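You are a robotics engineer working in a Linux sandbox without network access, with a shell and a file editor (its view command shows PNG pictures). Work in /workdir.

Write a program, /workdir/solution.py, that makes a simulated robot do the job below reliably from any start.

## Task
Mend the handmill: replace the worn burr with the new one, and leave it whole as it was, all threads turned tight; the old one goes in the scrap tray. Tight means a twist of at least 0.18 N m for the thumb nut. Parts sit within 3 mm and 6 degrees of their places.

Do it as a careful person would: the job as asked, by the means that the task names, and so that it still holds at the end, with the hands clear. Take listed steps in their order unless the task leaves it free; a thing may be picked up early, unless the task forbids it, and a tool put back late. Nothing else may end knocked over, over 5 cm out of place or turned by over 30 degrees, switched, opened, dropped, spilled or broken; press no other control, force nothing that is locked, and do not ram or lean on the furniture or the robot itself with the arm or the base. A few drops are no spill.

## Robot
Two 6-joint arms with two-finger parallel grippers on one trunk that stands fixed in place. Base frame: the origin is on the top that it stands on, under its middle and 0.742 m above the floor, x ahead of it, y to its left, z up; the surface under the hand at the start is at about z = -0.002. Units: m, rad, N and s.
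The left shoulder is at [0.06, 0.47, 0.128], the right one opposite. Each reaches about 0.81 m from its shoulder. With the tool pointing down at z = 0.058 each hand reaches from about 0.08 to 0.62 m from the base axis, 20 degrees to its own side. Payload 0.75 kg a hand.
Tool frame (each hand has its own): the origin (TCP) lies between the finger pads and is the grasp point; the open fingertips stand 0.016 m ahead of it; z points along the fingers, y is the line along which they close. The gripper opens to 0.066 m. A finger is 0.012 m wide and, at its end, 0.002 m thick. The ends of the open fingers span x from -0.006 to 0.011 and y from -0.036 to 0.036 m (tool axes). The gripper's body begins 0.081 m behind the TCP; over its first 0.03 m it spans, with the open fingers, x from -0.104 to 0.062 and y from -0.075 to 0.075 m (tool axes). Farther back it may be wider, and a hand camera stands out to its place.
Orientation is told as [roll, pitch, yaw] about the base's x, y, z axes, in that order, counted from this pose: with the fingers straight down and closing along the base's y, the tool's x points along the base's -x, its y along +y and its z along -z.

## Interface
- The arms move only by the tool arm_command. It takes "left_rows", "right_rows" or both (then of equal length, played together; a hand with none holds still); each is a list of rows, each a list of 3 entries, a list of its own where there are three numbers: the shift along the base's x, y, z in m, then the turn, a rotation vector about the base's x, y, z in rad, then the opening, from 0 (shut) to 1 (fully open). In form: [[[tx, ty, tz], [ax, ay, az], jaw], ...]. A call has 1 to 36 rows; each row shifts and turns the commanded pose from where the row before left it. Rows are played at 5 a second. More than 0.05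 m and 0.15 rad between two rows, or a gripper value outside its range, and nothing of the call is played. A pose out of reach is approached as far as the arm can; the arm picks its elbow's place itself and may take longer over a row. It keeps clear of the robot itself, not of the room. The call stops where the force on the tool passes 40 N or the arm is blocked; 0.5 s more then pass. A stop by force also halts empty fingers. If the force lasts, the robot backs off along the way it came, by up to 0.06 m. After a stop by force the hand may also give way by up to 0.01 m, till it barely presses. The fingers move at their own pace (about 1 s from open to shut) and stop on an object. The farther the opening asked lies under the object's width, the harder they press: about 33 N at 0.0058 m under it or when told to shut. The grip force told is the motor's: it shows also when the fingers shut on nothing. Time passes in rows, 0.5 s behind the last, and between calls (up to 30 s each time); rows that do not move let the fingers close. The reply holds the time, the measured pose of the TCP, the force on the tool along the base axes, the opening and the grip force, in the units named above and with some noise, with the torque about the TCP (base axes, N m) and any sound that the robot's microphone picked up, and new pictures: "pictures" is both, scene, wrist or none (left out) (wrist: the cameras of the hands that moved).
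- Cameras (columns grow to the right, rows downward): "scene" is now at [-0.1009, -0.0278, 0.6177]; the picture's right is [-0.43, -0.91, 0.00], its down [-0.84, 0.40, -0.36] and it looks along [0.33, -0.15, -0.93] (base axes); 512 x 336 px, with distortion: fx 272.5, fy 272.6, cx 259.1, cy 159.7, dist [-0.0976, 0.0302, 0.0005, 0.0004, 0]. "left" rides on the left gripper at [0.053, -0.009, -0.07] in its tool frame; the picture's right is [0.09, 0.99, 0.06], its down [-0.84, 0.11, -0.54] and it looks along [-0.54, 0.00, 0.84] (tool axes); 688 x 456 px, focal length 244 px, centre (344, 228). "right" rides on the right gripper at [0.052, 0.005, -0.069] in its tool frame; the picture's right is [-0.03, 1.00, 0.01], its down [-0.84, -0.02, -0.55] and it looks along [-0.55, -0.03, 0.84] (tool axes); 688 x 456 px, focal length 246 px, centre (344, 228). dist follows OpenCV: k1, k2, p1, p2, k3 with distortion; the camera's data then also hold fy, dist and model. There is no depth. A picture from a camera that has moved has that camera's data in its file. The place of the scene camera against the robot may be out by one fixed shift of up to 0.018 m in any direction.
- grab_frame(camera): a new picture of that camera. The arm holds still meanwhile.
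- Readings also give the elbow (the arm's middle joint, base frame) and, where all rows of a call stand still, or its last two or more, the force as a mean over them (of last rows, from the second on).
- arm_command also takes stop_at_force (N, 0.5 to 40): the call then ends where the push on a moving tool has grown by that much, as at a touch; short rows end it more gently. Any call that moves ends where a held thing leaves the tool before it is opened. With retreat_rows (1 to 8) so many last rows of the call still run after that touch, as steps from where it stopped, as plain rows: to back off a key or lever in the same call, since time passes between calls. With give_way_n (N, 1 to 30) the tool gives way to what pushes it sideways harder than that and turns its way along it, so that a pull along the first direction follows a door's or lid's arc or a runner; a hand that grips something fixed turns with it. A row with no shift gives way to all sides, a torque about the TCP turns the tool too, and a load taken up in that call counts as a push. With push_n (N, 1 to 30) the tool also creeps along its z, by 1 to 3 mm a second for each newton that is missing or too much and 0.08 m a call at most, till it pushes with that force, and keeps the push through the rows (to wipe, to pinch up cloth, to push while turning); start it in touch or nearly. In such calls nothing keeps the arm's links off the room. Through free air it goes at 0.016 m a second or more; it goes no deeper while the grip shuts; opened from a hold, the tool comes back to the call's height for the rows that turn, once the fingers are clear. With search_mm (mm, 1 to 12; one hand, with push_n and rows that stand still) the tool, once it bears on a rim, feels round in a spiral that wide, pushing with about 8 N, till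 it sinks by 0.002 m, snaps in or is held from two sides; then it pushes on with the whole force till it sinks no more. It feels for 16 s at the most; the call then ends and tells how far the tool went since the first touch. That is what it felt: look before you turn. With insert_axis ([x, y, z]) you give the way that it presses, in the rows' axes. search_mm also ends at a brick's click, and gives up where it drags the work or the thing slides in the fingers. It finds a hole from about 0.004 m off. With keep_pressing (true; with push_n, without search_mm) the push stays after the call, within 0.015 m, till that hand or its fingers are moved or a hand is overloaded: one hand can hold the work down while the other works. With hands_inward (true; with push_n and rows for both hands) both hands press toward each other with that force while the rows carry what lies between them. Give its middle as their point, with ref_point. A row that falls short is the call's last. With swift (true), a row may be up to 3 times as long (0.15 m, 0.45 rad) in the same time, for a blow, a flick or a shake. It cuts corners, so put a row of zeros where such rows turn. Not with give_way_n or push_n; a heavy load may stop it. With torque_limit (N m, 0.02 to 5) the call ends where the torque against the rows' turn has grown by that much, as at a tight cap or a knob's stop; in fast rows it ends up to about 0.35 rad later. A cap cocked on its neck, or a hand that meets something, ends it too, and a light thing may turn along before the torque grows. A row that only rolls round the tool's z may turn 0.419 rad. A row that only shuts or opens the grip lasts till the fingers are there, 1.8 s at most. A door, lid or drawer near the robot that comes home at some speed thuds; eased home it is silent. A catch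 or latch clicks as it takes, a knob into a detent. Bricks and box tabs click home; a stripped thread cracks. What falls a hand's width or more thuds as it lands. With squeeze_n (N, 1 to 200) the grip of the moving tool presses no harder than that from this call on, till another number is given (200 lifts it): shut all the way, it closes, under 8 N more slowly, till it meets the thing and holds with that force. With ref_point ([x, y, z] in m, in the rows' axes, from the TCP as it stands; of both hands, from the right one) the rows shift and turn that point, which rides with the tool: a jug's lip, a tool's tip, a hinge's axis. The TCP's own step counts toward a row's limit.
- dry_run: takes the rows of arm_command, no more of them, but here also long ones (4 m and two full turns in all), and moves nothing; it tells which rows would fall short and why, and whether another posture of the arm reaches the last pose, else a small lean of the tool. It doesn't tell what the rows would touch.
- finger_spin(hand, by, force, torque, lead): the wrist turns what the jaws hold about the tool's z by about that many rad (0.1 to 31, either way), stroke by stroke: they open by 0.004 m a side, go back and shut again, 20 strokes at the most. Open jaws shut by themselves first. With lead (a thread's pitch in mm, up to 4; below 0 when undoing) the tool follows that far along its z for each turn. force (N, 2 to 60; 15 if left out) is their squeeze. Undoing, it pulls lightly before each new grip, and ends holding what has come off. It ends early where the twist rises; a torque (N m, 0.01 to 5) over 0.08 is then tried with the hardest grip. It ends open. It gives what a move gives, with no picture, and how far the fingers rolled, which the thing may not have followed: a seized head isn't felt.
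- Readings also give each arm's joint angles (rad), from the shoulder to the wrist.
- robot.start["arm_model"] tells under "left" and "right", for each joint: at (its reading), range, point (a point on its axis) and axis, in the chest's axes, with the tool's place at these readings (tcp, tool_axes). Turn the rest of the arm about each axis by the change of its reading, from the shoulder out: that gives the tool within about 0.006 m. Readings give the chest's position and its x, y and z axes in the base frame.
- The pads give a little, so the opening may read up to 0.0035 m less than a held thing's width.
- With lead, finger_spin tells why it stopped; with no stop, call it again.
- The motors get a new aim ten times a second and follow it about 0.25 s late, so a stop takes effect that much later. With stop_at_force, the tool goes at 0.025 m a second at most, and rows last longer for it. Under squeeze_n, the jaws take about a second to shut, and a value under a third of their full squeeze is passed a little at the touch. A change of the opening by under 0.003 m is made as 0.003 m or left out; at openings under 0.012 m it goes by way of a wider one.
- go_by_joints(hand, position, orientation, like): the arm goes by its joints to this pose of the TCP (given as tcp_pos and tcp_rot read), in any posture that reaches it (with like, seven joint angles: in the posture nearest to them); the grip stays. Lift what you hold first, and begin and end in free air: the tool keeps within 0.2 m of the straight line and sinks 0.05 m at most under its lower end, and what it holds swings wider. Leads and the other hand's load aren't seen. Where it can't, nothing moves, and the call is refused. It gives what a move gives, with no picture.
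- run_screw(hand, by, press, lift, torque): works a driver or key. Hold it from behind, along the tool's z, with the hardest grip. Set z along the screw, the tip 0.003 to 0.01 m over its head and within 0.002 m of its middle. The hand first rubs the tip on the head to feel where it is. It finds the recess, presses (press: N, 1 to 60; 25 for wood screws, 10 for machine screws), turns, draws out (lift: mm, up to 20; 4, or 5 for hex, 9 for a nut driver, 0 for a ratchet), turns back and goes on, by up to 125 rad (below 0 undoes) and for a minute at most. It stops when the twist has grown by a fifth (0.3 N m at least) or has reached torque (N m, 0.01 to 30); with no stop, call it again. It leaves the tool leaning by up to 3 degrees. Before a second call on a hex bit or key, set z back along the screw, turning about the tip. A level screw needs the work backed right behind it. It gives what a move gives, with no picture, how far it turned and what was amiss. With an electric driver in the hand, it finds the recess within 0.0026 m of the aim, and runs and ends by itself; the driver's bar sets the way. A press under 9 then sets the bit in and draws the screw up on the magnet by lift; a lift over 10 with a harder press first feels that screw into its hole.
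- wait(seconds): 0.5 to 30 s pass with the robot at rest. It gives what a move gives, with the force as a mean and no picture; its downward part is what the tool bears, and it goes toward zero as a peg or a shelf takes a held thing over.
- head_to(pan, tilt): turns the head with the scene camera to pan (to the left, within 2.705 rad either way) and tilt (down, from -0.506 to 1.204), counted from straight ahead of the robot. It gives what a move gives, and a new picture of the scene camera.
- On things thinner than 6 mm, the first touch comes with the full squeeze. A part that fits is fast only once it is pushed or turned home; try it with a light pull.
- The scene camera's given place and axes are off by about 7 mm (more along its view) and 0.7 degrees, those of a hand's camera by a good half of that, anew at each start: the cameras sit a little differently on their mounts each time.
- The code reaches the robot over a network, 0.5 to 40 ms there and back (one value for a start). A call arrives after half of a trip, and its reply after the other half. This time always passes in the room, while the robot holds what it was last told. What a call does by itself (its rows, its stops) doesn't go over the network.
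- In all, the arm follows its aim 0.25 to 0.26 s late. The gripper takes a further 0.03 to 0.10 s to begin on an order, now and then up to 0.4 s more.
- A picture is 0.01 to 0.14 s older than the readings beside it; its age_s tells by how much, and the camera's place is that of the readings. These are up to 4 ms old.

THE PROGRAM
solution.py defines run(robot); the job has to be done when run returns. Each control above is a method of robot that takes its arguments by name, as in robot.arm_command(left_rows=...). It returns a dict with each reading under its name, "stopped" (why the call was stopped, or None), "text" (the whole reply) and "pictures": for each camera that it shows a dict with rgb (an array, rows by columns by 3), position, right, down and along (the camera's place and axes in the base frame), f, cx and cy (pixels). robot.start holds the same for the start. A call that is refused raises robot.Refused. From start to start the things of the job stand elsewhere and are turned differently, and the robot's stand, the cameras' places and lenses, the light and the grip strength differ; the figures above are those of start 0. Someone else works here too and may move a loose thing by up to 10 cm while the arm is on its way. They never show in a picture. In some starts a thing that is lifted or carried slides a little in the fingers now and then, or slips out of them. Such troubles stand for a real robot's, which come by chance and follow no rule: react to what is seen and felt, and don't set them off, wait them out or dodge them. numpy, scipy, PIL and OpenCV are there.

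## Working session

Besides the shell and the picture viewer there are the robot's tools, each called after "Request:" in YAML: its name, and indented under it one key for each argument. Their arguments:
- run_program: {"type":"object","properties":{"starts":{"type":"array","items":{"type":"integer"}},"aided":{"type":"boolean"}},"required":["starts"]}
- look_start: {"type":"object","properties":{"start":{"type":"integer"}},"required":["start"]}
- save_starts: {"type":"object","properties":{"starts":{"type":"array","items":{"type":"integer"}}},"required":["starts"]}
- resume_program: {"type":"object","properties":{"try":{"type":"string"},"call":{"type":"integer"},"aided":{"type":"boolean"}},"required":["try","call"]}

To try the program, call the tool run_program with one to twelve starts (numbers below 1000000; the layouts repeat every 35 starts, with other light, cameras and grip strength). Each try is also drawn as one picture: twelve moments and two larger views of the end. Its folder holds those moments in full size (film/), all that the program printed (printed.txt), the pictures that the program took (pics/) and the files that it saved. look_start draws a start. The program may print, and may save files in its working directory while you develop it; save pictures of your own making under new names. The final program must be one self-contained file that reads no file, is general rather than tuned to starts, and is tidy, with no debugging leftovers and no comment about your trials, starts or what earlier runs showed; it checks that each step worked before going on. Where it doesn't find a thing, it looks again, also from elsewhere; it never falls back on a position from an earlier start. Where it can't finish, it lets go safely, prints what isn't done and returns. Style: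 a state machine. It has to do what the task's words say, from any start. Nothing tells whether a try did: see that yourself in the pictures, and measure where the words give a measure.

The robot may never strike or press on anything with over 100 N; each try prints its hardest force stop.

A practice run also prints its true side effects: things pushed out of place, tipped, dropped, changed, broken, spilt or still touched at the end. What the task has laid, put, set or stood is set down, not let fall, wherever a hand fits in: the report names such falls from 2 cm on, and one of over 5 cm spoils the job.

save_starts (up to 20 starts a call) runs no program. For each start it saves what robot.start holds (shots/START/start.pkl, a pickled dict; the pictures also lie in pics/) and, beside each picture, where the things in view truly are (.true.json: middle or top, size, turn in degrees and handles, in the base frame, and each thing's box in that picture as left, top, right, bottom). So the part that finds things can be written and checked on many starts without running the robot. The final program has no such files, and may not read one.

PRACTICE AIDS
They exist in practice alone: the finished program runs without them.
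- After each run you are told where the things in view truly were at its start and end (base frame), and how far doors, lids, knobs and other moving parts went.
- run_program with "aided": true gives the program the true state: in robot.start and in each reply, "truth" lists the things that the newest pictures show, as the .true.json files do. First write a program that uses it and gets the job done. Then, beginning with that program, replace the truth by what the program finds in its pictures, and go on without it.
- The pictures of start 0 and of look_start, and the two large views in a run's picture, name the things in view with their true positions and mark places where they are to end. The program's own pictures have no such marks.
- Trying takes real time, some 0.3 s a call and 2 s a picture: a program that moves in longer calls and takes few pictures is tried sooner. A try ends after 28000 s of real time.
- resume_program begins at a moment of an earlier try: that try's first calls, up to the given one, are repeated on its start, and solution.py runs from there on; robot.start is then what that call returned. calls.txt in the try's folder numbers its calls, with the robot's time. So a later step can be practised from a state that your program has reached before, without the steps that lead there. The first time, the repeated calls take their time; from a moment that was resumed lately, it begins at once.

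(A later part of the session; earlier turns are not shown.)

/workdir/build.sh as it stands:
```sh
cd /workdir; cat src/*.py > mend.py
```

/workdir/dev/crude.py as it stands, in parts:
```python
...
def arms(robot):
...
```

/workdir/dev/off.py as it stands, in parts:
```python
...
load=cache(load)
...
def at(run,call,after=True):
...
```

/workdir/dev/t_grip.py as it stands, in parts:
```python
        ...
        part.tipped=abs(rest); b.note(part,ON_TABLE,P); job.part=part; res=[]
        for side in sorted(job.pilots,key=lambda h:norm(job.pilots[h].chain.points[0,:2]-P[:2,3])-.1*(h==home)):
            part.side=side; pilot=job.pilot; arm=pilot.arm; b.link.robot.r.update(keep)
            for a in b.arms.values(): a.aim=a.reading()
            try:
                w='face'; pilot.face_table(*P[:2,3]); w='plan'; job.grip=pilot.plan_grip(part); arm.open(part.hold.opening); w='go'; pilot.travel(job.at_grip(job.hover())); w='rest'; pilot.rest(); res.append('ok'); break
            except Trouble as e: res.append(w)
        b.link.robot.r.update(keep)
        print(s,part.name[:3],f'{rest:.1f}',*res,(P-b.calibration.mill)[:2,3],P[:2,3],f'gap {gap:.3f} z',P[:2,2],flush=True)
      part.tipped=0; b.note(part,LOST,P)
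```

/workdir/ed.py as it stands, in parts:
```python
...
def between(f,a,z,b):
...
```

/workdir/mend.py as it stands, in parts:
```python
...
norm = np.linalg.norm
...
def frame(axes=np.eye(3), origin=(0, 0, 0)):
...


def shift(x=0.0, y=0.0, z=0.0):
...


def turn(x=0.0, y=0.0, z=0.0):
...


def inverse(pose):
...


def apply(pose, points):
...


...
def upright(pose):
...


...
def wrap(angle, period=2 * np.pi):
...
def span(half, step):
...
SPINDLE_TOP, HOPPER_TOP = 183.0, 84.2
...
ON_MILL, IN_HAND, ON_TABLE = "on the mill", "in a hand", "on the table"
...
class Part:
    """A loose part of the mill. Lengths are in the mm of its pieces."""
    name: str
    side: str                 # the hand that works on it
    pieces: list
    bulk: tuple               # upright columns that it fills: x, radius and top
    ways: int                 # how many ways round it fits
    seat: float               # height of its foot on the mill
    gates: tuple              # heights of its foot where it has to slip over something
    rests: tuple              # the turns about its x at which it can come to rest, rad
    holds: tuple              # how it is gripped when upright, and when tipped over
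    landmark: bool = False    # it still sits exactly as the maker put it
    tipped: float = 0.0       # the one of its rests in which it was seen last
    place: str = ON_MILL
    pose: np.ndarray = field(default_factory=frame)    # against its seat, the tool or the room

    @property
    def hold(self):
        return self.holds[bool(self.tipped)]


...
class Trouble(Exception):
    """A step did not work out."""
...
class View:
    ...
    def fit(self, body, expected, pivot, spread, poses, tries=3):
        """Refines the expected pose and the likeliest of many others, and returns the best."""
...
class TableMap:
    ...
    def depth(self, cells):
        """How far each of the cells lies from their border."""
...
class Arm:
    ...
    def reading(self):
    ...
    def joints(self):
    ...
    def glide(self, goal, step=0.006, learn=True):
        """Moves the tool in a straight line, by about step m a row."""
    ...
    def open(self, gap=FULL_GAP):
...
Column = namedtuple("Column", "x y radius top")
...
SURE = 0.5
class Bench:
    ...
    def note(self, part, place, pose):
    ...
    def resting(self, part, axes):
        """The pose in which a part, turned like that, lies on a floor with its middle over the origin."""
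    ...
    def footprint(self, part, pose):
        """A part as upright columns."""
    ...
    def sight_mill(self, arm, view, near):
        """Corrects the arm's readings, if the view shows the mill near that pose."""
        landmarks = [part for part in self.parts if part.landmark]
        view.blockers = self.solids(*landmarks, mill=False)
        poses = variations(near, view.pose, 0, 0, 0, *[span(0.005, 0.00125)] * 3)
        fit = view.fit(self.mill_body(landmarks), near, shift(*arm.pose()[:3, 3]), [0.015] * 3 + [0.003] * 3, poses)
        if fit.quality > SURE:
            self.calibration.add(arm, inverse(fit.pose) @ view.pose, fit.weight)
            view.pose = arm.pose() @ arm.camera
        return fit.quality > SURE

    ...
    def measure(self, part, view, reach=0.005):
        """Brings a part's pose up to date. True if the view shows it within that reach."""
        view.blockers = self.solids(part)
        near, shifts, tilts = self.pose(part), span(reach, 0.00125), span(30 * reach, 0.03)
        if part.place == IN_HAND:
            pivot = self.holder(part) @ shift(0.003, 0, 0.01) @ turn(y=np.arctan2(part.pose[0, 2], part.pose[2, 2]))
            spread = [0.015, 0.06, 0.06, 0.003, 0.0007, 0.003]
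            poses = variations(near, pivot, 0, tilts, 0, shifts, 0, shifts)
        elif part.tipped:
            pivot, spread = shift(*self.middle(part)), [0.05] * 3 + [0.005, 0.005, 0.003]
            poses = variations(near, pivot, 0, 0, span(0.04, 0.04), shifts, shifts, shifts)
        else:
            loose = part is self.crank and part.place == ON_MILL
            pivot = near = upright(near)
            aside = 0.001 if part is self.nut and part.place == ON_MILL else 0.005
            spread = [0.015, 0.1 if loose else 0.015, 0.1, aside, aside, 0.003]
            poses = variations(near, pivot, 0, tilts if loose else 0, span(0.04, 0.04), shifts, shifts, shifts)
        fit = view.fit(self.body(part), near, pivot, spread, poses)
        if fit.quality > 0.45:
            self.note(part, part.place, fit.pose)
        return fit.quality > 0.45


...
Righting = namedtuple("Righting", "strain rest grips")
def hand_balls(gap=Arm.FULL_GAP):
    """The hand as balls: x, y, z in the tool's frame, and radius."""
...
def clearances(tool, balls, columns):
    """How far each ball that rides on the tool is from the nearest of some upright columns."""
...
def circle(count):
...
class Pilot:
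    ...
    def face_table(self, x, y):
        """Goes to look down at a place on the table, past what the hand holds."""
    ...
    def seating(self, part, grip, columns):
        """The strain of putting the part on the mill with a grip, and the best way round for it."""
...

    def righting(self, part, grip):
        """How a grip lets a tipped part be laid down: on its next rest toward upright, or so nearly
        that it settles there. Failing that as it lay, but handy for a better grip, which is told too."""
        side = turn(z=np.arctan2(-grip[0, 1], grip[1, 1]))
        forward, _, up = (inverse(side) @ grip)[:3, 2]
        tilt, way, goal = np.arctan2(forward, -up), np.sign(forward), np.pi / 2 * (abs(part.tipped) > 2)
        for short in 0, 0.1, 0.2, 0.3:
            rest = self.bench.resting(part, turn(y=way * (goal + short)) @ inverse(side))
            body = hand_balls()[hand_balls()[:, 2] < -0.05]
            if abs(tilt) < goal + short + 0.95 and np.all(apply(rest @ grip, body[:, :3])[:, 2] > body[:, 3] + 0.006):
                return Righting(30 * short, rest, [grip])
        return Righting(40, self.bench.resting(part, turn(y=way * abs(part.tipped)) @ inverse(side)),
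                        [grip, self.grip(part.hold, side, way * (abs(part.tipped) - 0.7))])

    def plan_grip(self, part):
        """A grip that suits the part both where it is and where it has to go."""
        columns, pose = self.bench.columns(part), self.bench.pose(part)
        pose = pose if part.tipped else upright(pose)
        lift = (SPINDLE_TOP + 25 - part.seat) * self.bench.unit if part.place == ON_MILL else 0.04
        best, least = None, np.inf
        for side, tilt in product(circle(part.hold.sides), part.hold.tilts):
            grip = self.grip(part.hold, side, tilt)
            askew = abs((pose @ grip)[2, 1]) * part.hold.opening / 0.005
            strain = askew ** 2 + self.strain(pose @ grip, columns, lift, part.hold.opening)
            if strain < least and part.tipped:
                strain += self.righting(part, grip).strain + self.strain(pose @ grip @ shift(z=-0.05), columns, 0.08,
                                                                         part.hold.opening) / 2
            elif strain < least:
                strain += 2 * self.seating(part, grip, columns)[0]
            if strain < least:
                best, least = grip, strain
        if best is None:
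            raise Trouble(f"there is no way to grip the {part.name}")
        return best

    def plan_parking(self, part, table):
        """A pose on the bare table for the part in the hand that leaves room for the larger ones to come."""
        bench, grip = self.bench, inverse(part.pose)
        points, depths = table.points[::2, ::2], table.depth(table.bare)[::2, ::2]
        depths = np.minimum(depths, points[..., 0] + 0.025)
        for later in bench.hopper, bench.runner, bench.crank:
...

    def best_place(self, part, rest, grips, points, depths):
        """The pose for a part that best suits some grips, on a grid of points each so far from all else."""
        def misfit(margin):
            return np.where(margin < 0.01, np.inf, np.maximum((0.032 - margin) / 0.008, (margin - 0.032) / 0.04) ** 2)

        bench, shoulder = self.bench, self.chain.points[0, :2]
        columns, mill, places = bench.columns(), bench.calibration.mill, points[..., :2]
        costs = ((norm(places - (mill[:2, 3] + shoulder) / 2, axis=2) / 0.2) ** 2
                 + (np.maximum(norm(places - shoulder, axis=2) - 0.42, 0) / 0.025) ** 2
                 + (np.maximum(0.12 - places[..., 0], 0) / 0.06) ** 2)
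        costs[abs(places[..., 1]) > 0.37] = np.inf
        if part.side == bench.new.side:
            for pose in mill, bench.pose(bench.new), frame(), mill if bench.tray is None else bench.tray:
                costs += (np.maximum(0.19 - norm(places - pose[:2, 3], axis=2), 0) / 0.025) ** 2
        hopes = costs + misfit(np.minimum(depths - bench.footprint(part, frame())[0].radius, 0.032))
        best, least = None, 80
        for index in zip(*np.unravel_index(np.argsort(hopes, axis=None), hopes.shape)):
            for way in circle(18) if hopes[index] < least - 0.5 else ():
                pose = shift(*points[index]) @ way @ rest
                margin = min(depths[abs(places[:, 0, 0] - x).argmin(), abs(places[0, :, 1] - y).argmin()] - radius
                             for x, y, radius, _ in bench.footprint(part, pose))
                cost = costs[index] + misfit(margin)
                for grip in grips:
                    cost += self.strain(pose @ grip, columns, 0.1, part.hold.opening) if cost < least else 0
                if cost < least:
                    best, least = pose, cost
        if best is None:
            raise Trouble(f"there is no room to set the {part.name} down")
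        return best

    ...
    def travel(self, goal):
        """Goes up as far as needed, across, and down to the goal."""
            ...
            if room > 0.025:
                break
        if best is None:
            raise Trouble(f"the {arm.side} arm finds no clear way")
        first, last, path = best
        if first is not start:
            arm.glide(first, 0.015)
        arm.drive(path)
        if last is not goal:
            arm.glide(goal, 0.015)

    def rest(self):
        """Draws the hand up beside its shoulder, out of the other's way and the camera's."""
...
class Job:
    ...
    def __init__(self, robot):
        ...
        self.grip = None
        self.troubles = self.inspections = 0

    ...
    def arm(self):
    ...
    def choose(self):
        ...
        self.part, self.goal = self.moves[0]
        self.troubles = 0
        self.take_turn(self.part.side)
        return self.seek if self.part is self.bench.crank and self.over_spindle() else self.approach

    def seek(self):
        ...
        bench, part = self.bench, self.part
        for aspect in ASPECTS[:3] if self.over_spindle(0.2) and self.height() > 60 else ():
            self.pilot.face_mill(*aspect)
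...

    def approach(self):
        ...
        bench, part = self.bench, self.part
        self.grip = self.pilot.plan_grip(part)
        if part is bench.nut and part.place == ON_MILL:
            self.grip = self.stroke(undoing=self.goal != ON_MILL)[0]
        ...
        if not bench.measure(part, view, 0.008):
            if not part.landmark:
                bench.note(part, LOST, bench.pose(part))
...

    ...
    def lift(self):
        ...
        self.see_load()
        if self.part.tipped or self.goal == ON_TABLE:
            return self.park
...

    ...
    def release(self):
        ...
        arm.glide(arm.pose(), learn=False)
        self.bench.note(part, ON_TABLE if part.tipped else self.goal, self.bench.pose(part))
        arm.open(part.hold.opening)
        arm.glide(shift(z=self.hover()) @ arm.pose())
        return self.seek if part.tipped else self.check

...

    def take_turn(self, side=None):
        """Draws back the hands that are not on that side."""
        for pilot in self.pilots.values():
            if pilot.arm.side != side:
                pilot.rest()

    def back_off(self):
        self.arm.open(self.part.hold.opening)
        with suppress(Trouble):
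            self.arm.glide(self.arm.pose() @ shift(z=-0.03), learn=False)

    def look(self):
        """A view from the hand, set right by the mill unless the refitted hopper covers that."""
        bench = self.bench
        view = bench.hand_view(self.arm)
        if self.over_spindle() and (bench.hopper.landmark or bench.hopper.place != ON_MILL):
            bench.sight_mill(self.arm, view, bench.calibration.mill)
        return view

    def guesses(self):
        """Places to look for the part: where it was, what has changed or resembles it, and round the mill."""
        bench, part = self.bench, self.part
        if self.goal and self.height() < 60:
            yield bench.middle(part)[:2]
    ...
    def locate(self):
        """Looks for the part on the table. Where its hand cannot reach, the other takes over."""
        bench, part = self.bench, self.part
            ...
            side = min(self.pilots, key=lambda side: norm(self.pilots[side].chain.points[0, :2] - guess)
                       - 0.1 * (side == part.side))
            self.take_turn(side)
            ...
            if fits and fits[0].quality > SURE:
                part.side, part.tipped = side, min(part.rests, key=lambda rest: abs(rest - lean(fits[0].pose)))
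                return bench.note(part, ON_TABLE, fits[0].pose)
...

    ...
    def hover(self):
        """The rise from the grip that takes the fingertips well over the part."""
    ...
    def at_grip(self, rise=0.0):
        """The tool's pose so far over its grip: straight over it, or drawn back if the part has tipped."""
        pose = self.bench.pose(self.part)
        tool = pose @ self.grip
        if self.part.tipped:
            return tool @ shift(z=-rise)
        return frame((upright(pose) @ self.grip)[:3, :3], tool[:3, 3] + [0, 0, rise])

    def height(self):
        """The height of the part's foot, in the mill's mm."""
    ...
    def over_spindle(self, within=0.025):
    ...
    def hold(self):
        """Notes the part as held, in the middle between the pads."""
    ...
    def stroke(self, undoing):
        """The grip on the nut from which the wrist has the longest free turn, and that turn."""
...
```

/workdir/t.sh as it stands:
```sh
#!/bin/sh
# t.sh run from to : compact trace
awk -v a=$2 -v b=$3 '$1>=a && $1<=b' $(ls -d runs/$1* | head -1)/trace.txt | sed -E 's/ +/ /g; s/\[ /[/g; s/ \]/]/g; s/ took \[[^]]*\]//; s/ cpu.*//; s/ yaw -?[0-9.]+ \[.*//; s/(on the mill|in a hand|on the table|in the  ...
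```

```bash
cd /workdir && ./t.sh 031_start15 85 139 | cut -c1-200
```

```text
86 settle 2 [-3.2 3.1 -2.6 -0.2 -0.7 0.2]
87 shut 0.0291 33.0
89 screw False q6 2.761 twist -0.06 gap 0.0288 [1.3 -0.3 14.9] [0.2 0. -3.]
90 push [1.7 -1.2 5.1 -0.1 0.3 -10.3] F [0.7 -1.1 -10.1] h 179.0
91 push [-4.5 -2.4 3.9 0. 0.4 0.6] F [-0.3 -0.2 5.6] h 179.0
94 mill l q0.78 raw [1.8 0.3 2.1 0. -0.1 -0.1] unit 1.044
94 thumb nut q0.70 d [1.5 -3.8 0. -0. 0.1 0.1] [-0.1 -0. 5.3] r[0.2 0.1 0.] ERR [-0.1 0. 0.6] yaw -2 tilt 0/0
96 settle 2 [3. 0.6 -2. 0.2 0.5 0.2]
97 shut 0.0291 33.3
99 screw False q6 2.770 twist -0.06 gap 0.0291 [1.3 -0.4 16.] [-0.3 5.2 0.4]
100 push [1.4 -4.1 2.1 -0.2 0.1 -10.8] F [0.2 0.3 -18.5] h 180.2
101 push [-11.1 -7.7 1.7 -0.1 0.2 0.2] F [0.4 1.1 2.9] h 180.2
105 settle 2 [-2.5 -1.8 -5. -0. -1. 0.5]
106 shut 0.0291 32.9
108 screw False q6 2.772 twist -0.05 gap 0.0291 [0.7 -0.8 17.4] [-0.1 5.1 -0.8]
109 push [-2.2 -7.7 5.8 0.1 -1.1 -3.6] F [1. -0.2 -2.8] h 181.1
109 LIFT thumb nut clock 260.9
110 push [-0.7 -4.9 1.2 -0.2 -0.5 -4.6] F [0.7 1.7 -2.9] h 198.6
111 settle 1 [-4.8 -5.4 1.4 0. -0.9 -1.8]
112 mill l q0.76 raw [4.7 -1.1 -1.2 0. 0.5 -0.2] unit 1.044
112 thumb nut q0.75 d [-30.5 5.2 -1.7 0.1 0.9 -1.] [1. 0. 20.1] r[-179.3 1.6 29.] ERR [0.1 -0. 0.5] yaw 6 tilt 3/3
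112 PARK thumb nut clock 263.2
116 ! ['heard: thud', 'stopped in row 13 (left hand): the held thing left the tool; the commanded pose is now the measured one']
116 RECOVER thumb nut clock 278.4
118 push [-2.4 -9. 11.3 0.8 -2.5 1.1] F [0.8 -0.6 -3.] h 68.9
118 SEEK thumb nut clock 281.7
120 APPROACH thumb nut clock 284.5
121 RECOVER thumb nut clock 287.3
123 push [0.7 0.9 -2.6 0. -1.1 1.2] F [-0.2 -0.9 -2.2] h 159.9
123 APPROACH thumb nut clock 290.0
124 RECOVER thumb nut clock 292.6
126 push [-7.1 -0.9 -2.8 -0.3 -0.5 1.4] F [1.2 0.5 -2.4] h 159.9
126 APPROACH thumb nut clock 295.3
127 RECOVER thumb nut clock 297.9
129 push [-0.2 0. -0.6 0.3 -2.1 -0.4] F [-0.9 3. -4.9] h 159.9
129 APPROACH thumb nut clock 300.5
130 RECOVER thumb nut clock 303.1
132 push [-2. -1.2 0.8 0.6 -2.2 1.1] F [-0.2 2.6 -3.8] h 159.9
132 APPROACH thumb nut clock 305.8
133 RECOVER thumb nut clock 308.4
135 push [-0.4 4.6 -1.5 -0.7 -2.6 1.7] F [-1.3 2.9 -5.2] h 159.9
135 APPROACH thumb nut clock 311.0
136 GIVE_UP thumb nut clock 313.6
138 push [-2.7 1.7 -1.7 -0.1 -2. 1.5] F [-1. 3.1 -6.2] h 159.9
138 FINISH thumb nut clock 316.3
139 END
```

```bash
cd /workdir && ./t.sh 031_start14 96 135 | cut -c1-200; echo; ./t.sh 031_start14 274 300;  echo; ./t.sh 031_start20 240 275; grep -h teeth runs/031_*/trace.txt
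```

```text
96 settle 1 [-0.3 -11. 3.1 1.7 -0.3 -0.]
97 mill l q0.76 raw [2.4 -3.1 -1.4 -0.4 0. 0.1] unit 0.991
97 thumb nut q0.71 d [-32. -1.8 1.7 -0.1 0.1 -0.2] [1.9 0.1 19.] r[-178.7 1.3 37.1] ERR [0.2 0.6 -0.] yaw 8 tilt 2/1
97 PARK thumb nut clock 235.8
102 ! ['heard: thud', 'stopped in row 13 (left hand): the held thing left the tool; the commanded pose is now the measured one']
102 RECOVER thumb nut clock 251.3
104 push [-1.4 -2.7 -4.6 1. -1.4 4.6] F [0.8 -0.6 -3.5] h 53.4
104 SEEK thumb nut clock 254.6
104 face left 0.216 0.27
106 cand thumb nut [(0.74, array([216.6, 269.2, -10.3]), 0)] ([0.212, 0.275, 0.003], 0)
106 cand thumb nut [(0.5, array([217. , 269.3, 10.7]), 175), (0.49, array([217.3, 269.1, 10.]), 174)] ([0.212, 0.275, 0.003], 0)
106 APPROACH thumb nut clock 256.3
110 thumb nut q0.63 d [-1.9 -3.1 -0. -0. 1.1 2.] [216.5 270.4 -8.3] r[-0.1 -0.1 14.3] ERR [3.8 0.8 0.7] yaw 1 tilt 0/0
110 TAKE thumb nut clock 264.7
112 settle 2 [1.3 2.4 -4.2 0.6 0.5 -0.7]
114 thumb nut q0.65 d [3.1 6.5 0.1 -0.1 -0.1 0.2] [216.4 270.2 -8.1] r[0.2 0.2 14.3] ERR [3.7 0.6 0.9] yaw 1 tilt 0/0
115 settle 1 [-4.1 -2.5 7.8 0.9 -0.2 -0.4]
116 shut 0.0276 33.1
116 LIFT thumb nut clock 270.9
117 push [4.5 4.4 5.2 -2.2 2.6 -1.7] F [-0.9 0.7 -3.6] h 39.7
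118 settle 1 [8.7 8.5 4.9 -2.9 3. -1.5]
119 thumb nut q0.66 d [6.2 10.2 -0.5 -0.2 0.1 0.2] [2.8 -0. 17.7] r[-179.4 -1. 150.6] ERR [3.7 0.2 1.5] yaw 2 tilt 2/1
119 PARK thumb nut clock 274.0
124 thumb nut q0.63 d [-8.5 1.2 0.7 0. -0.3 -0.3] [2.5 0.1 18.] r[-179.6 -0.6 150.6] ERR [1.1 0.5 1.] yaw 2 tilt 1/2
126 settle 2 [2.5 0.6 1.7 -0.4 0.5 -1.1]
127 push [1.3 -3.3 3. 0.6 -0.2 1.2] F [0.3 -0.8 1.9] h 6.3
128 push [0.6 -2.4 1.4 0.5 -0. 1.2] F [0.1 -1. 1.1] h 3.7
129 push [0.7 -2.7 1.7 0.4 0.2 0.7] F [0.2 -1.2 1.2] h 0.7
130 push [2.6 -3.4 1.7 0.5 0.1 2.6] F [-0.3 1.4 5.6] h 0.1
131 push [0.7 -2.8 1.8 0.5 0. 5.] F [-0.5 3.1 17.8] h -0.0
132 push [-0.7 -1.9 -2. -0. -0.1 -0.] F [-0.4 -1.8 2.4] h -0.0
132 RELEASE thumb nut clock 293.0
133 push [0.1 0.1 2. -0. -0. -0.] F [-0.9 -1.2 1.3] h -0.0
135 CHECK thumb nut clock 297.0

275 tray [288. -376. 11.8] r[0. 0. -36.7]
275 CHOOSE worn burr clock 525.3
275 APPROACH new burr clock 525.3
279 new burr q0.09 d [0. 0. 0. 0. 0. 0.] [81.4 -104.2 -7.4] r[0.3 0. 1.8] ERR [-0.7 94.5 -0.7] yaw -2 tilt 0/0
279 RECOVER new burr clock 536.6
281 push [0.8 -1. 6.9 -2.6 0.2 -1.1] F [-0.2 1.3 -2.8] h -1.2
281 SEEK new burr clock 539.7
281 face right 0.081 -0.104
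283 cand new burr [(0.87, array([78.6, -197.1, -5.6]), 0), (0.87, array([78.6, -197.1, -5.6]), 0)] ([0.083, -0.193, 0.001], 0)
283 cand new burr [] ([0.083, -0.193, 0.001], 0)
283 APPROACH new burr clock 544.2
287 new burr q0.74 d [-4.2 0.3 2.1 -0.9 1. -0.7] [77.6 -196.1 -6.3] r[-0.2 0.2 2.8] ERR [-4.5 2.7 0.4] yaw -1 tilt 0/0
287 teeth True 0.7307692307692307
287 TAKE new burr clock 555.5
288 settle 1 [12. 0.2 3.2 0.5 1.6 1.2]
290 new burr q0.70 d [1.6 -1.6 -5. 0.2 -0.2 -0.3] [77.8 -196.2 -6.6] r[-0.1 0.1 2.5] ERR [-4.3 2.5 0.1] yaw -2 tilt 0/0
291 settle 1 [0. 0.7 3.3 0.2 0.1 -0.4]
292 shut 0.0528 32.3
292 LIFT new burr clock 560.9
293 push [-1.9 -1.2 -9.8 -0.3 -2.6 -2.6] F [0.1 0.5 -5.3] h 37.5
294 settle 1 [-3.3 -0.1 -7.3 0.1 -2.3 -1.6]
295 new burr q0.67 d [-0. -3.8 3.7 0.2 -0.1 -0.] [9.5 0. 17.2] r[-150.3 -26.2 127.6] ERR [-4. 2.1 -0.5] yaw -1 tilt 0/0
295 MOUNT new burr clock 564.1
299 settle 1 [4.3 0.8 8. -0.6 0.5 0.3]
300 mill r q0.70 raw [3.9 6.3 7.7 0.2 0.5 -1.] unit 0.988
300 new burr q0.66 d [-3.8 2.9 -3. -0. -0.1 -0.1] [9.6 -0. 17.2] r[-150.2 -26.5 127.6] ERR [-0.2 0.6 -0.6] yaw -0 tilt 0/0

240 worn burr q0.72 d [-4.4 12.6 5.7 -0.4 0. 0.3] [247.1 -243.8 2.] r[-0.1 0.9 0.1] ERR [-0.3 -1.2 -0.4] yaw 0 tilt 1/0
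240 face right 0.248 -0.244
243 tray [244. -244. 16.1] r[0. 0. -73.3]
243 CHOOSE worn burr clock 476.4
243 APPROACH new burr clock 476.4
247 ! ["right hand out of reach, approached as far as the arm can: row 5 (row 5: the arm would meet the robot's body; short by 0.005 m and 0.0 rad)"]
247 RECOVER new burr clock 491.8
249 push [15.7 6.5 2.8 1.6 -4. -5.3] F [-0.7 -1.1 -3.] h 1.7
249 APPROACH new burr clock 494.5
253 ! ["right hand out of reach, approached as far as the arm can: row 5 (row 5: the arm would meet the robot's body; short by 0.004 m and 0.0 rad)"]
253 RECOVER new burr clock 499.5
255 push [-4. -8.9 -4. -1.2 -1.6 -3.3] F [0.7 -1.7 -2.2] h 1.7
255 APPROACH new burr clock 502.1
260 new burr q0.78 d [-13.7 5.7 5.6 0.4 -0.4 -3.5] [4.1 -339.5 -3.6] r[-0.8 0.3 15.7] ERR [0.6 -2.8 -2.1] yaw -0 tilt 1/0
260 teeth True 0.5
260 TAKE new burr clock 507.1
261 settle 1 [-2.4 2.4 3.4 -0.1 -0.7 0.1]
263 new burr q0.71 d [0.7 -0.8 2. 0.4 -0.4 1.] [4.4 -339.9 -2.6] r[-0.8 0.3 15.8] ERR [0.9 -3.2 -1.1] yaw -0 tilt 1/0
264 settle 1 [-4.4 -0. 0.3 -0.2 -0.7 1.1]
265 shut 0.0548 31.6
265 LIFT new burr clock 512.9
266 push [6. -0.6 6.8 -0.6 -2.1 -1.2] F [0.5 -0.3 -5.7] h 36.9
267 settle 1 [-1.8 -2.6 6. -0.7 -2.5 -2.]
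268 new burr q0.64 d [-0.3 3. 1.4 -0.1 -0.2 0.] [10.8 -0.1 17.6] r[-145.4 17.9 65.7] ERR [1. -2.1 -0.1] yaw 0 tilt 1/0
268 MOUNT new burr clock 515.9
274 settle 4 [4.3 -1.3 0.6 0.1 0.1 1.1]
275 mill r q0.68 raw [-2.6 -7.5 -0.8 0.2 0.5 -2.1] unit 1.032
275 new burr q0.66 d [-4.1 -0.8 5.2 0.3 -0.2 0.1] [11. -0. 17.3] r[-145.5 18.3 65.6] ERR [0.9 -1.5 -3.] yaw -0 tilt 0/0
287    teeth True 0.7307692307692307
260    teeth True 0.5
262    teeth True 0.6282051282051282
239    teeth True 0.6410256410256411
279    teeth True 0.5897435897435898
```

```bash
cd /workdir && cat dev/lg.py dev/off.py; python3 - <<'EOF'
import sys; sys.path.insert(0,'/workdir/dev'); sys.path.insert(0,'/workdir')
from mend import *
import lg
np.set_printoptions(precision=3,suppress=True,linewidth=190)
print([x for x in dir(lg) if not x.startswith('_')][:40])
EOF
ls runs/031_start20/ runs/031_start20/film
```

```text
import pickle,cv2,numpy as np,glob
def load(run):
    out=[]
    if not run.startswith('/'): run=sorted(glob.glob('/workdir/runs/'+run.rstrip('/')+'*'))[0]
    f=open(run+'/log.pkl','rb')
    while True:
        try: out.append(pickle.load(f))
        except EOFError: break
    return out
def pic(entry,cam):
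    p=dict(entry[2]['pictures'][cam]); p['rgb']=cv2.imdecode(p['rgb'],1); return p
"""offline: at(run,call) -> job with that call's readings, view"""
import sys; sys.path.insert(0,'/workdir/dev'); sys.path.insert(0,'/workdir')
from lg import *; from base import truth
import mend; from mend import *
from functools import cache
np.set_printoptions(precision=1,suppress=True,linewidth=190)
load=cache(load)
@cache
def cks(run):
    f=open(sorted(glob.glob('/workdir/runs/'+run.rstrip('/')+'*'))[0]+'/ck.pkl','rb'); out=[]
    while True:
        try: out.append(pickle.load(f))
        except EOFError: return out
def at(run,call,after=True):
    import copy
    L=load(run); c=([c for c in cks(run) if c[0]>=call]+cks(run)[-1:])[0] if after else [c for c in cks(run) if c[0]<call][-1]
    job=copy.deepcopy(c[2]); b=job.bench; j=call
    for p,q in zip(b.parts,make_parts()):
        for k,v in vars(q).items():
            if k not in('landmark','place','pose','side','tipped'): setattr(p,k,v)
    while 'left_tcp_pos' not in L[j][2]: j-=1
    b.link.readings=L[j][2]; view=None
    if L[call][2].get('pictures'):
        side=list(L[call][2]['pictures'])[0]; P=pic(L[call],side)
        view=View(P,b.scene_error@camera_pose(P) if side=='scene' else b.arms[side].pose()@b.arms[side].camera)
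    return job,b,view
['cv2', 'glob', 'load', 'np', 'pic', 'pickle']
runs/031_start20/:
calls.txt
ck.pkl
film
film.png
log.pkl
pics
printed.txt
solution.py
trace.txt
views.pkl

runs/031_start20/film:
00_0s.png
01_34s.png
02_75s.png
03_120s.png
04_180s.png
05_248s.png
06_297s.png
07_389s.png
08_540s.png
09_666s.png
10_784s.png
11_915s.png
```

```bash
cd /workdir && python3 - <<'EOF'
import sys; sys.path.insert(0,'/workdir/dev')
from off import *
np.set_printoptions(precision=3,suppress=True,linewidth=190)
L=load('031_start20')
for c in (246,247,252,253,258,259,264,267):
    job,b,v=at('031_start20',c); a=b.arms['right']; T=a.reading()
    print(c,a.joints(),T[:3,3],T[:3,2],'wrist',apply(T,[0,0,-.2]),'r',norm((apply(T,[0,0,-.2])-a.chain.points[0])[:2]).round(3),L[c][2]['right_elbow'], clearances(T,hand_balls(),[Column(.06,-.47,.07,.2)]))
print(a.chain.points, a.chain.tool)
EOF
grep -h "robot's body\|itself" runs/0[23]*/trace.txt | cut -c1-200
```

```text
246 [ 1.665 -0.144  2.33   0.212  1.626 -2.833] [ 0.005 -0.335  0.108] [-0.152 -0.627 -0.764] wrist [ 0.036 -0.21   0.26 ] r 0.261 [0.059, -0.454, 0.4331] [0.051 0.059 0.082 0.091 0.106 0.131 0.134 0.075 0.111 0.155]
247 [ 1.664 -0.02   2.421  0.224  1.396 -2.882] [ 0.004 -0.337  0.053] [-0.163 -0.61  -0.776] wrist [ 0.037 -0.215  0.208] r 0.256 [0.055, -0.4171, 0.4292] [0.05  0.057 0.078 0.091 0.105 0.129 0.132 0.059 0.106 0.141]
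252 [ 1.651 -0.167  2.334  0.224  1.616 -2.855] [ 0.005 -0.334  0.11 ] [-0.174 -0.601 -0.78 ] wrist [ 0.04  -0.214  0.266] r 0.257 [0.059, -0.4611, 0.4341] [0.053 0.06  0.081 0.093 0.107 0.13  0.135 0.072 0.109 0.153]
253 [ 1.659 -0.046  2.412  0.226  1.432 -2.898] [ 0.004 -0.337  0.062] [-0.169 -0.61  -0.774] wrist [ 0.038 -0.215  0.216] r 0.256 [0.0559, -0.4241, 0.4301] [0.05  0.057 0.079 0.09  0.105 0.128 0.132 0.057 0.106 0.142]
258 [ 1.662 -0.161  2.334  0.223  1.62  -2.841] [ 0.004 -0.335  0.109] [-0.166 -0.61  -0.775] wrist [ 0.037 -0.213  0.264] r 0.258 [0.0589, -0.46, 0.4338] [0.052 0.059 0.081 0.093 0.107 0.131 0.134 0.073 0.109 0.154]
259 [ 1.661  0.003  2.418  0.228  1.379 -2.898] [ 0.003 -0.335  0.048] [-0.168 -0.611 -0.774] wrist [ 0.037 -0.213  0.203] r 0.258 [0.0552, -0.41, 0.428] [0.052 0.06  0.081 0.093 0.107 0.131 0.134 0.061 0.108 0.144]
264 [ 1.66   0.09   2.45   0.23   1.266 -2.935] [ 0.005 -0.337  0.02 ] [-0.164 -0.613 -0.773] wrist [ 0.037 -0.215  0.174] r 0.256 [0.052, -0.3841, 0.4217] [0.05  0.057 0.079 0.09  0.104 0.128 0.132 0.058 0.106 0.141]
267 [ 1.667 -0.035  2.425  0.218  1.417 -2.899] [ 0.005 -0.341  0.057] [-0.155 -0.618 -0.771] wrist [ 0.036 -0.217  0.211] r 0.254 [0.0553, -0.4209, 0.43] [0.046 0.055 0.077 0.086 0.101 0.125 0.129 0.055 0.103 0.139]
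[[ 0.06  -0.47   0.08 ]
 [ 0.06  -0.47   0.128]
 [ 0.09  -0.448  0.432]
 [ 0.238 -0.336  0.506]
 [ 0.312 -0.281  0.543]
 [ 0.31  -0.282  0.439]] [[-1.    -0.003 -0.016  0.309]
 [-0.002  1.    -0.013 -0.283]
 [ 0.017 -0.013 -1.     0.344]
 [ 0.     0.     0.     1.   ]]
252    ! ["right hand out of reach, approached as far as the arm can: row 1 (row 1: the arm would meet the robot's body; short by 0.004 m and 0.0 rad)"]
256    ! ["right hand out of reach, approached as far as the arm can: row 1 (row 1: the arm would meet the robot's body; short by 0.005 m and 0.017 rad)"]
260    ! ["right hand out of reach, approached as far as the arm can: row 3 (row 3: the arm would meet the robot's body; short by 0.017 m and 0.017 rad)"]
264    ! ["right hand out of reach, approached as far as the arm can: row 3 (row 3: the arm would meet the robot's body; short by 0.009 m and 0.017 rad)"]
268    ! ["right hand out of reach, approached as far as the arm can: row 3 (row 3: the arm would meet the robot's body; short by 0.01 m and 0.017 rad)"]
272    ! ["right hand out of reach, approached as far as the arm can: row 3 (row 3: the arm would meet the robot's body; short by 0.016 m and 0.035 rad)"]
276    ! ["right hand out of reach, approached as far as the arm can: row 3 (row 3: the arm would meet the robot's body; short by 0.004 m and 0.0 rad)"]
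247    ! ["right hand out of reach, approached as far as the arm can: row 5 (row 5: the arm would meet the robot's body; short by 0.005 m and 0.0 rad)"]
253    ! ["right hand out of reach, approached as far as the arm can: row 5 (row 5: the arm would meet the robot's body; short by 0.004 m and 0.0 rad)"]
```

View /workdir/runs/031_start20/film.png

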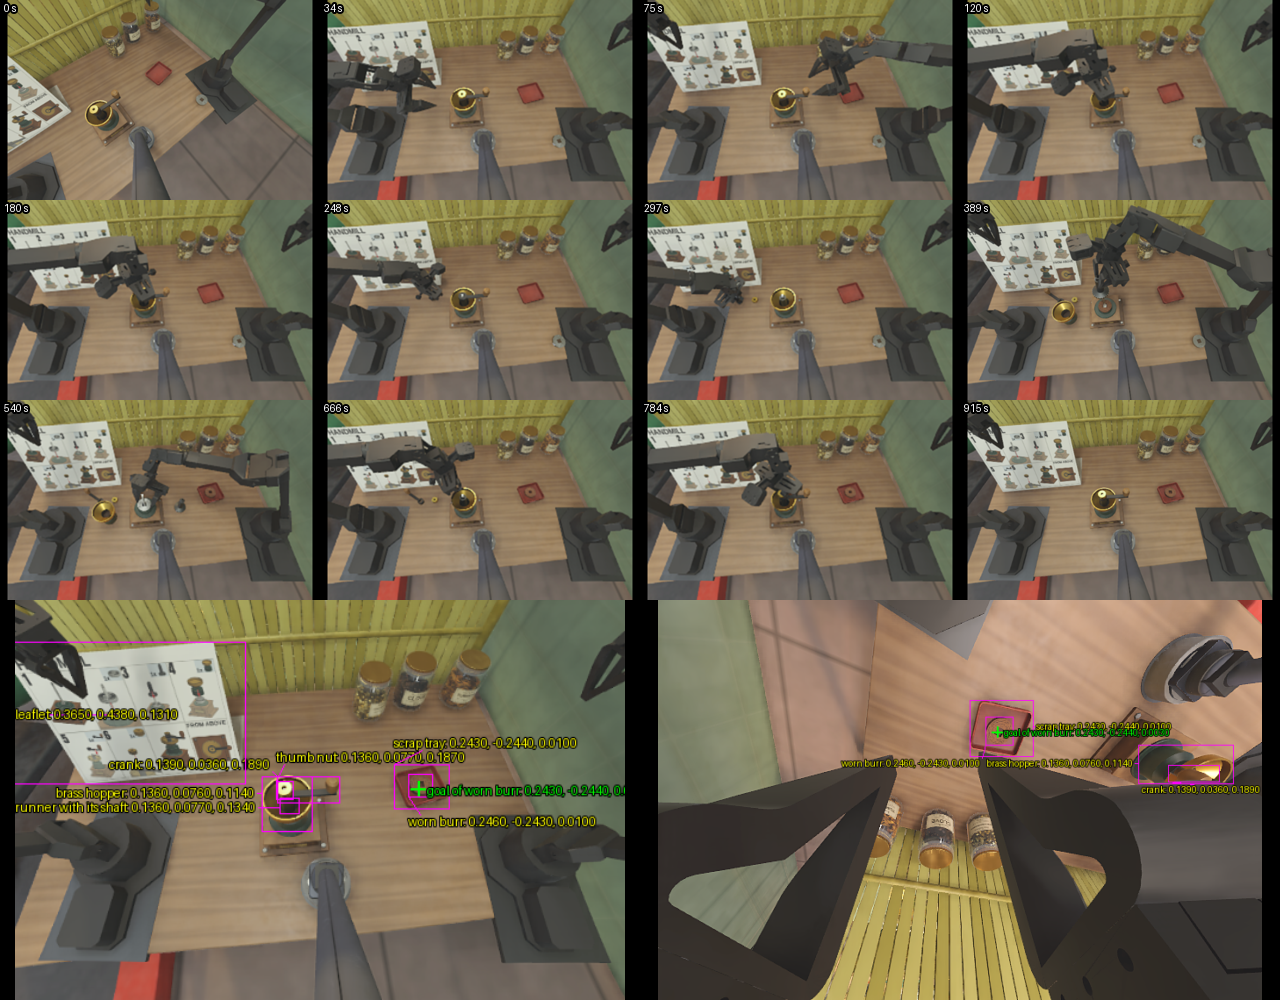

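```bash
cd /workdir && cp -r src /tmp/src_031 && python3 - <<'EOF'
import sys; sys.path.insert(0,'/workdir'); from ed import *
sub('b',"""    side: str                 # the hand that works on it
""","""    home: str                 # the side of the hand that takes it off the mill and puts it back
""")
sub('b',"# how it is gripped when upright, and when tipped over","# how it is gripped as a rule, and when astray")
sub('b',"""    place: str = ON_MILL
""","""    astray: bool = False      # it has to be set down anew before its usual grip will do
    side: str = "right"       # the side of the hand that works on it now
    place: str = ON_MILL
""")
sub('b',"self.holds[bool(self.tipped)]","self.holds[self.astray]")
sub('e',"span(reach, 0.00125), span(30 * reach, 0.03)","span(reach, max(0.00125, reach / 12)), span(30 * reach, 0.03)")
sub('e',"""        if fit.quality > SURE:
            self.note(part, ON_MILL, fit.pose)
        return fit.quality > SURE
""","""        there = fit.quality > SURE and fit.pose[2, 3] > seat[2, 3] - 0.007
        if there:
            self.note(part, ON_MILL, fit.pose)
        return there
""")
between('e',"    def righting(self, part, grip):","    def best_place(",'''    def righting(self, part, grip):
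        """How a grip lets a stray part be laid down: on its next rest toward upright, or so nearly
        that it settles there. Failing that as it lay, but handy for a better grip, which is told too."""
        if not part.tipped:
            return Righting(0, frame(), [grip])
        side = turn(z=np.arctan2(-grip[0, 1], grip[1, 1]))
        forward, _, up = (inverse(side) @ grip)[:3, 2]
        tilt, way, goal = np.arctan2(forward, -up), np.sign(forward), np.pi / 2 * (abs(part.tipped) > 2)
        for short in 0, 0.1, 0.2, 0.3:
            rest = self.bench.resting(part, turn(y=way * (goal + short)) @ inverse(side))
            body = hand_balls()[hand_balls()[:, 2] < -0.05]
            if abs(tilt) < goal + short + 0.95 and np.all(apply(rest @ grip, body[:, :3])[:, 2] > body[:, 3] + 0.006):
                return Righting(30 * short, rest, [grip])
        return Righting(40, self.bench.resting(part, turn(y=way * abs(part.tipped)) @ inverse(side)),
                        [grip, self.grip(part.hold, side, way * (abs(part.tipped) - 0.7))])

    def plan_grip(self, part):
        """A grip that suits the part both where it is and where it has to go next, or None."""
        columns, pose, gap = self.bench.columns(part), self.bench.pose(part), part.hold.opening
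        pose = pose if part.tipped else upright(pose)
        lift = (SPINDLE_TOP + 25 - part.seat) * self.bench.unit if part.place == ON_MILL else 0.04
        best, least = None, np.inf
        for side, tilt in product(circle(part.hold.sides), part.hold.tilts):
            grip = self.grip(part.hold, side, tilt)
            askew = abs((pose @ grip)[2, 1]) * gap / 0.005
            strain = askew ** 2 + self.strain(pose @ grip, columns, lift, gap)
            if strain < least and part.astray:
                drawn_back = pose @ grip @ shift(z=-0.05)
                strain += self.righting(part, grip).strain + self.strain(drawn_back, columns, 0.08, gap) / 2
            elif strain < least:
                strain += 2 * self.seating(part, grip, columns)[0]
            if strain < least:
                best, least = grip, strain
        return best

    def plan_parking(self, part, table):
        """A pose on the bare table for the part in the hand that leaves room for the larger ones to come."""
        bench, grip = self.bench, inverse(part.pose)
        points, depths = table.points[::2, ::2], table.depth(table.bare)[::2, ::2]
        depths = np.minimum(depths, points[..., 0] + 0.025)
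        for later in bench.hopper, bench.runner, bench.crank:
            if later.place == ON_MILL and later.home == part.side and bench.worn.place == ON_MILL:
                pose = self.best_place(later, frame(), [self.grip(later.hold, frame())], points, depths)
                for x, y, radius, _ in bench.footprint(later, pose):
                    depths = np.minimum(depths, norm(points[..., :2] - [x, y], axis=2) - radius)
        _, rest, grips = self.righting(part, grip)
        return self.best_place(part, rest, grips, points, depths)

''')
sub('e',"""        if last is not goal:
            arm.glide(goal, 0.015)
""","""        if last is not goal:
            cramped = norm(goal[:2, 3] - self.chain.points[0, :2]) < 0.18
            arm.glide(goal, 0.005 if cramped else 0.015)
""")
sub('f',"self.troubles = self.inspections = 0","self.troubles = self.approaches = self.inspections = 0")
sub('f',"""        self.troubles = 0
        self.take_turn(self.part.side)
        return self.seek if""","""        self.troubles = self.approaches = 0
        self.take_turn(self.part.home)
        return self.seek if""")
sub('f',"if self.over_spindle(0.2) and self.height() > 60 else ():","if self.over_spindle(0.2) and self.height() > part.seat - 15 else ():")
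between('f',"        self.grip = self.pilot.plan_grip(part)\n","            if not part.landmark:","""        self.approaches += 1
        if self.approaches > 14:
            return self.give_up
        self.choose_grip()
        self.arm.open(part.hold.opening)
        self.pilot.travel(self.at_grip(self.hover()))
        view = self.look()
        if not (bench.measure(part, view, 0.008) or part.place == ON_TABLE and bench.measure(part, view, 0.024)):
""")
sub('f',"if self.part.tipped or self.goal == ON_TABLE:","if self.part.astray or self.goal == ON_TABLE:")
sub('f',"ON_TABLE if part.tipped else self.goal","ON_TABLE if part.astray else self.goal")
sub('f',"return self.seek if part.tipped else self.check","return self.seek if part.astray else self.check")
between('f',"    def take_turn(self","    def back_off",'''    def take_turn(self, side=None):
        """Gives the part to the hand on that side, and draws back any other."""
        self.part.side = side or self.part.side
        for pilot in self.pilots.values():
            if pilot.arm.side != side:
                pilot.rest()

    def choose_grip(self):
        """The usual grip if that will do; else any, of either hand, that can set the part down anew."""
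        part = self.part
        if part is self.bench.nut and part.place == ON_MILL:
            self.grip = self.stroke(undoing=self.goal != ON_MILL)[0]
            return
        sides = sorted(self.pilots, key=lambda side: side != part.home)
        choices = [(part.home, False)] * (not part.tipped) + [(side, True) for side in sides if part.place != ON_MILL]
        for side, part.astray in choices:
            grip = self.pilots[side].plan_grip(part)
            if grip is not None:
                self.grip = grip
                return self.take_turn(side)
        raise Trouble(f"there is no way to grip the {part.name}")

''')
sub('f','''"""Looks for the part on the table. Where its hand cannot reach, the other takes over."""''','''"""Looks for the part on the table, with the hand that is nearer to each place."""''')
sub('f',"- 0.1 * (side == part.side))","- 0.1 * (side == part.home))")
sub('f',"part.side, part.tipped = side, min(","part.tipped = min(")
sub('f',"or drawn back if the part has tipped.","or drawn back if the part is astray.")
sub('f',"""        if self.part.tipped:
            return tool @""","""        if self.part.astray:
            return tool @""")
for f in ('dev/wrap.py','dev/off.py'): sub(f,"'side','tipped')","'side','tipped','astray')")
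between('dev/t_grip.py',"        for side in sorted(job.pilots","        b.link.robot.r.update(keep)\n        print","""        for a in b.arms.values(): a.aim=a.reading()
        try:
            side=min(job.pilots,key=lambda h:norm(job.pilots[h].chain.points[0,:2]-P[:2,3])-.1*(h==part.home))
            w='face'; job.pilots[side].face_table(*P[:2,3]); w='plan'; job.choose_grip(); job.arm.open(part.hold.opening); w='go'; job.pilot.travel(job.at_grip(job.hover())); w='rest'; job.pilot.rest(); res.append('other' if part.side!=part.home else 'astray' if part.astray else 'usual')
        except Trouble as e: res.append('FAIL '+w)
""")
EOF
sh build.sh; export OMP_NUM_THREADS=1 OPENBLAS_NUM_THREADS=1; (timeout 500 python3 dev/t_grip.py 'range(0,16)' 2 > /tmp/r1.txt 2>&1 &) ; time timeout 500 python3 dev/t_grip.py 'range(16,35)' 2 > /tmp/r2.txt 2>&1; cat /tmp/r1.txt /tmp/r2.txt | sed 's/\[.*//' | cut -d' ' -f2- | sort | uniq -c
```

```text
      9 cra -1.4 FAIL plan 
     55 cra -1.4 astray 
      6 cra -1.4 other 
     21 cra 0.0 astray 
      8 cra 0.0 other 
     41 cra 0.0 usual 
      7 cra 1.4 FAIL plan 
     51 cra 1.4 astray 
     12 cra 1.4 other 
      1 hop 0.0 FAIL face 
     69 hop 0.0 usual 
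      2 hop 1.4 FAIL plan 
     58 hop 1.4 astray 
     10 hop 1.4 other 
      4 run 0.0 FAIL go 
      9 run 0.0 astray 
      5 run 0.0 other 
     52 run 0.0 usual 
      3 run 1.8 FAIL plan 
     49 run 1.8 astray 
     18 run 1.8 other 
      7 thu 0.0 FAIL go 
      1 thu 0.0 FAIL plan 
     20 thu 0.0 astray 
      5 thu 0.0 other 
     37 thu 0.0 usual 
      1 thu 1.6 FAIL plan 
     54 thu 1.6 astray 
     15 thu 1.6 other 
      1 thu 3.1 FAIL face 
      1 thu 3.1 FAIL plan 
     42 thu 3.1 astray 
     26 thu 3.1 other 
      3 wor 0.0 FAIL plan 
     17 wor 0.0 other 
     50 wor 0.0 usual 
      1 wor 1.6 FAIL plan 
     43 wor 1.6 astray 
     26 wor 1.6 other 
      2 wor 3.1 FAIL plan 
     42 wor 3.1 astray 
     26 wor 3.1 other 
real	6m24.404s
user	6m21.433s
sys	0m0.559s
```

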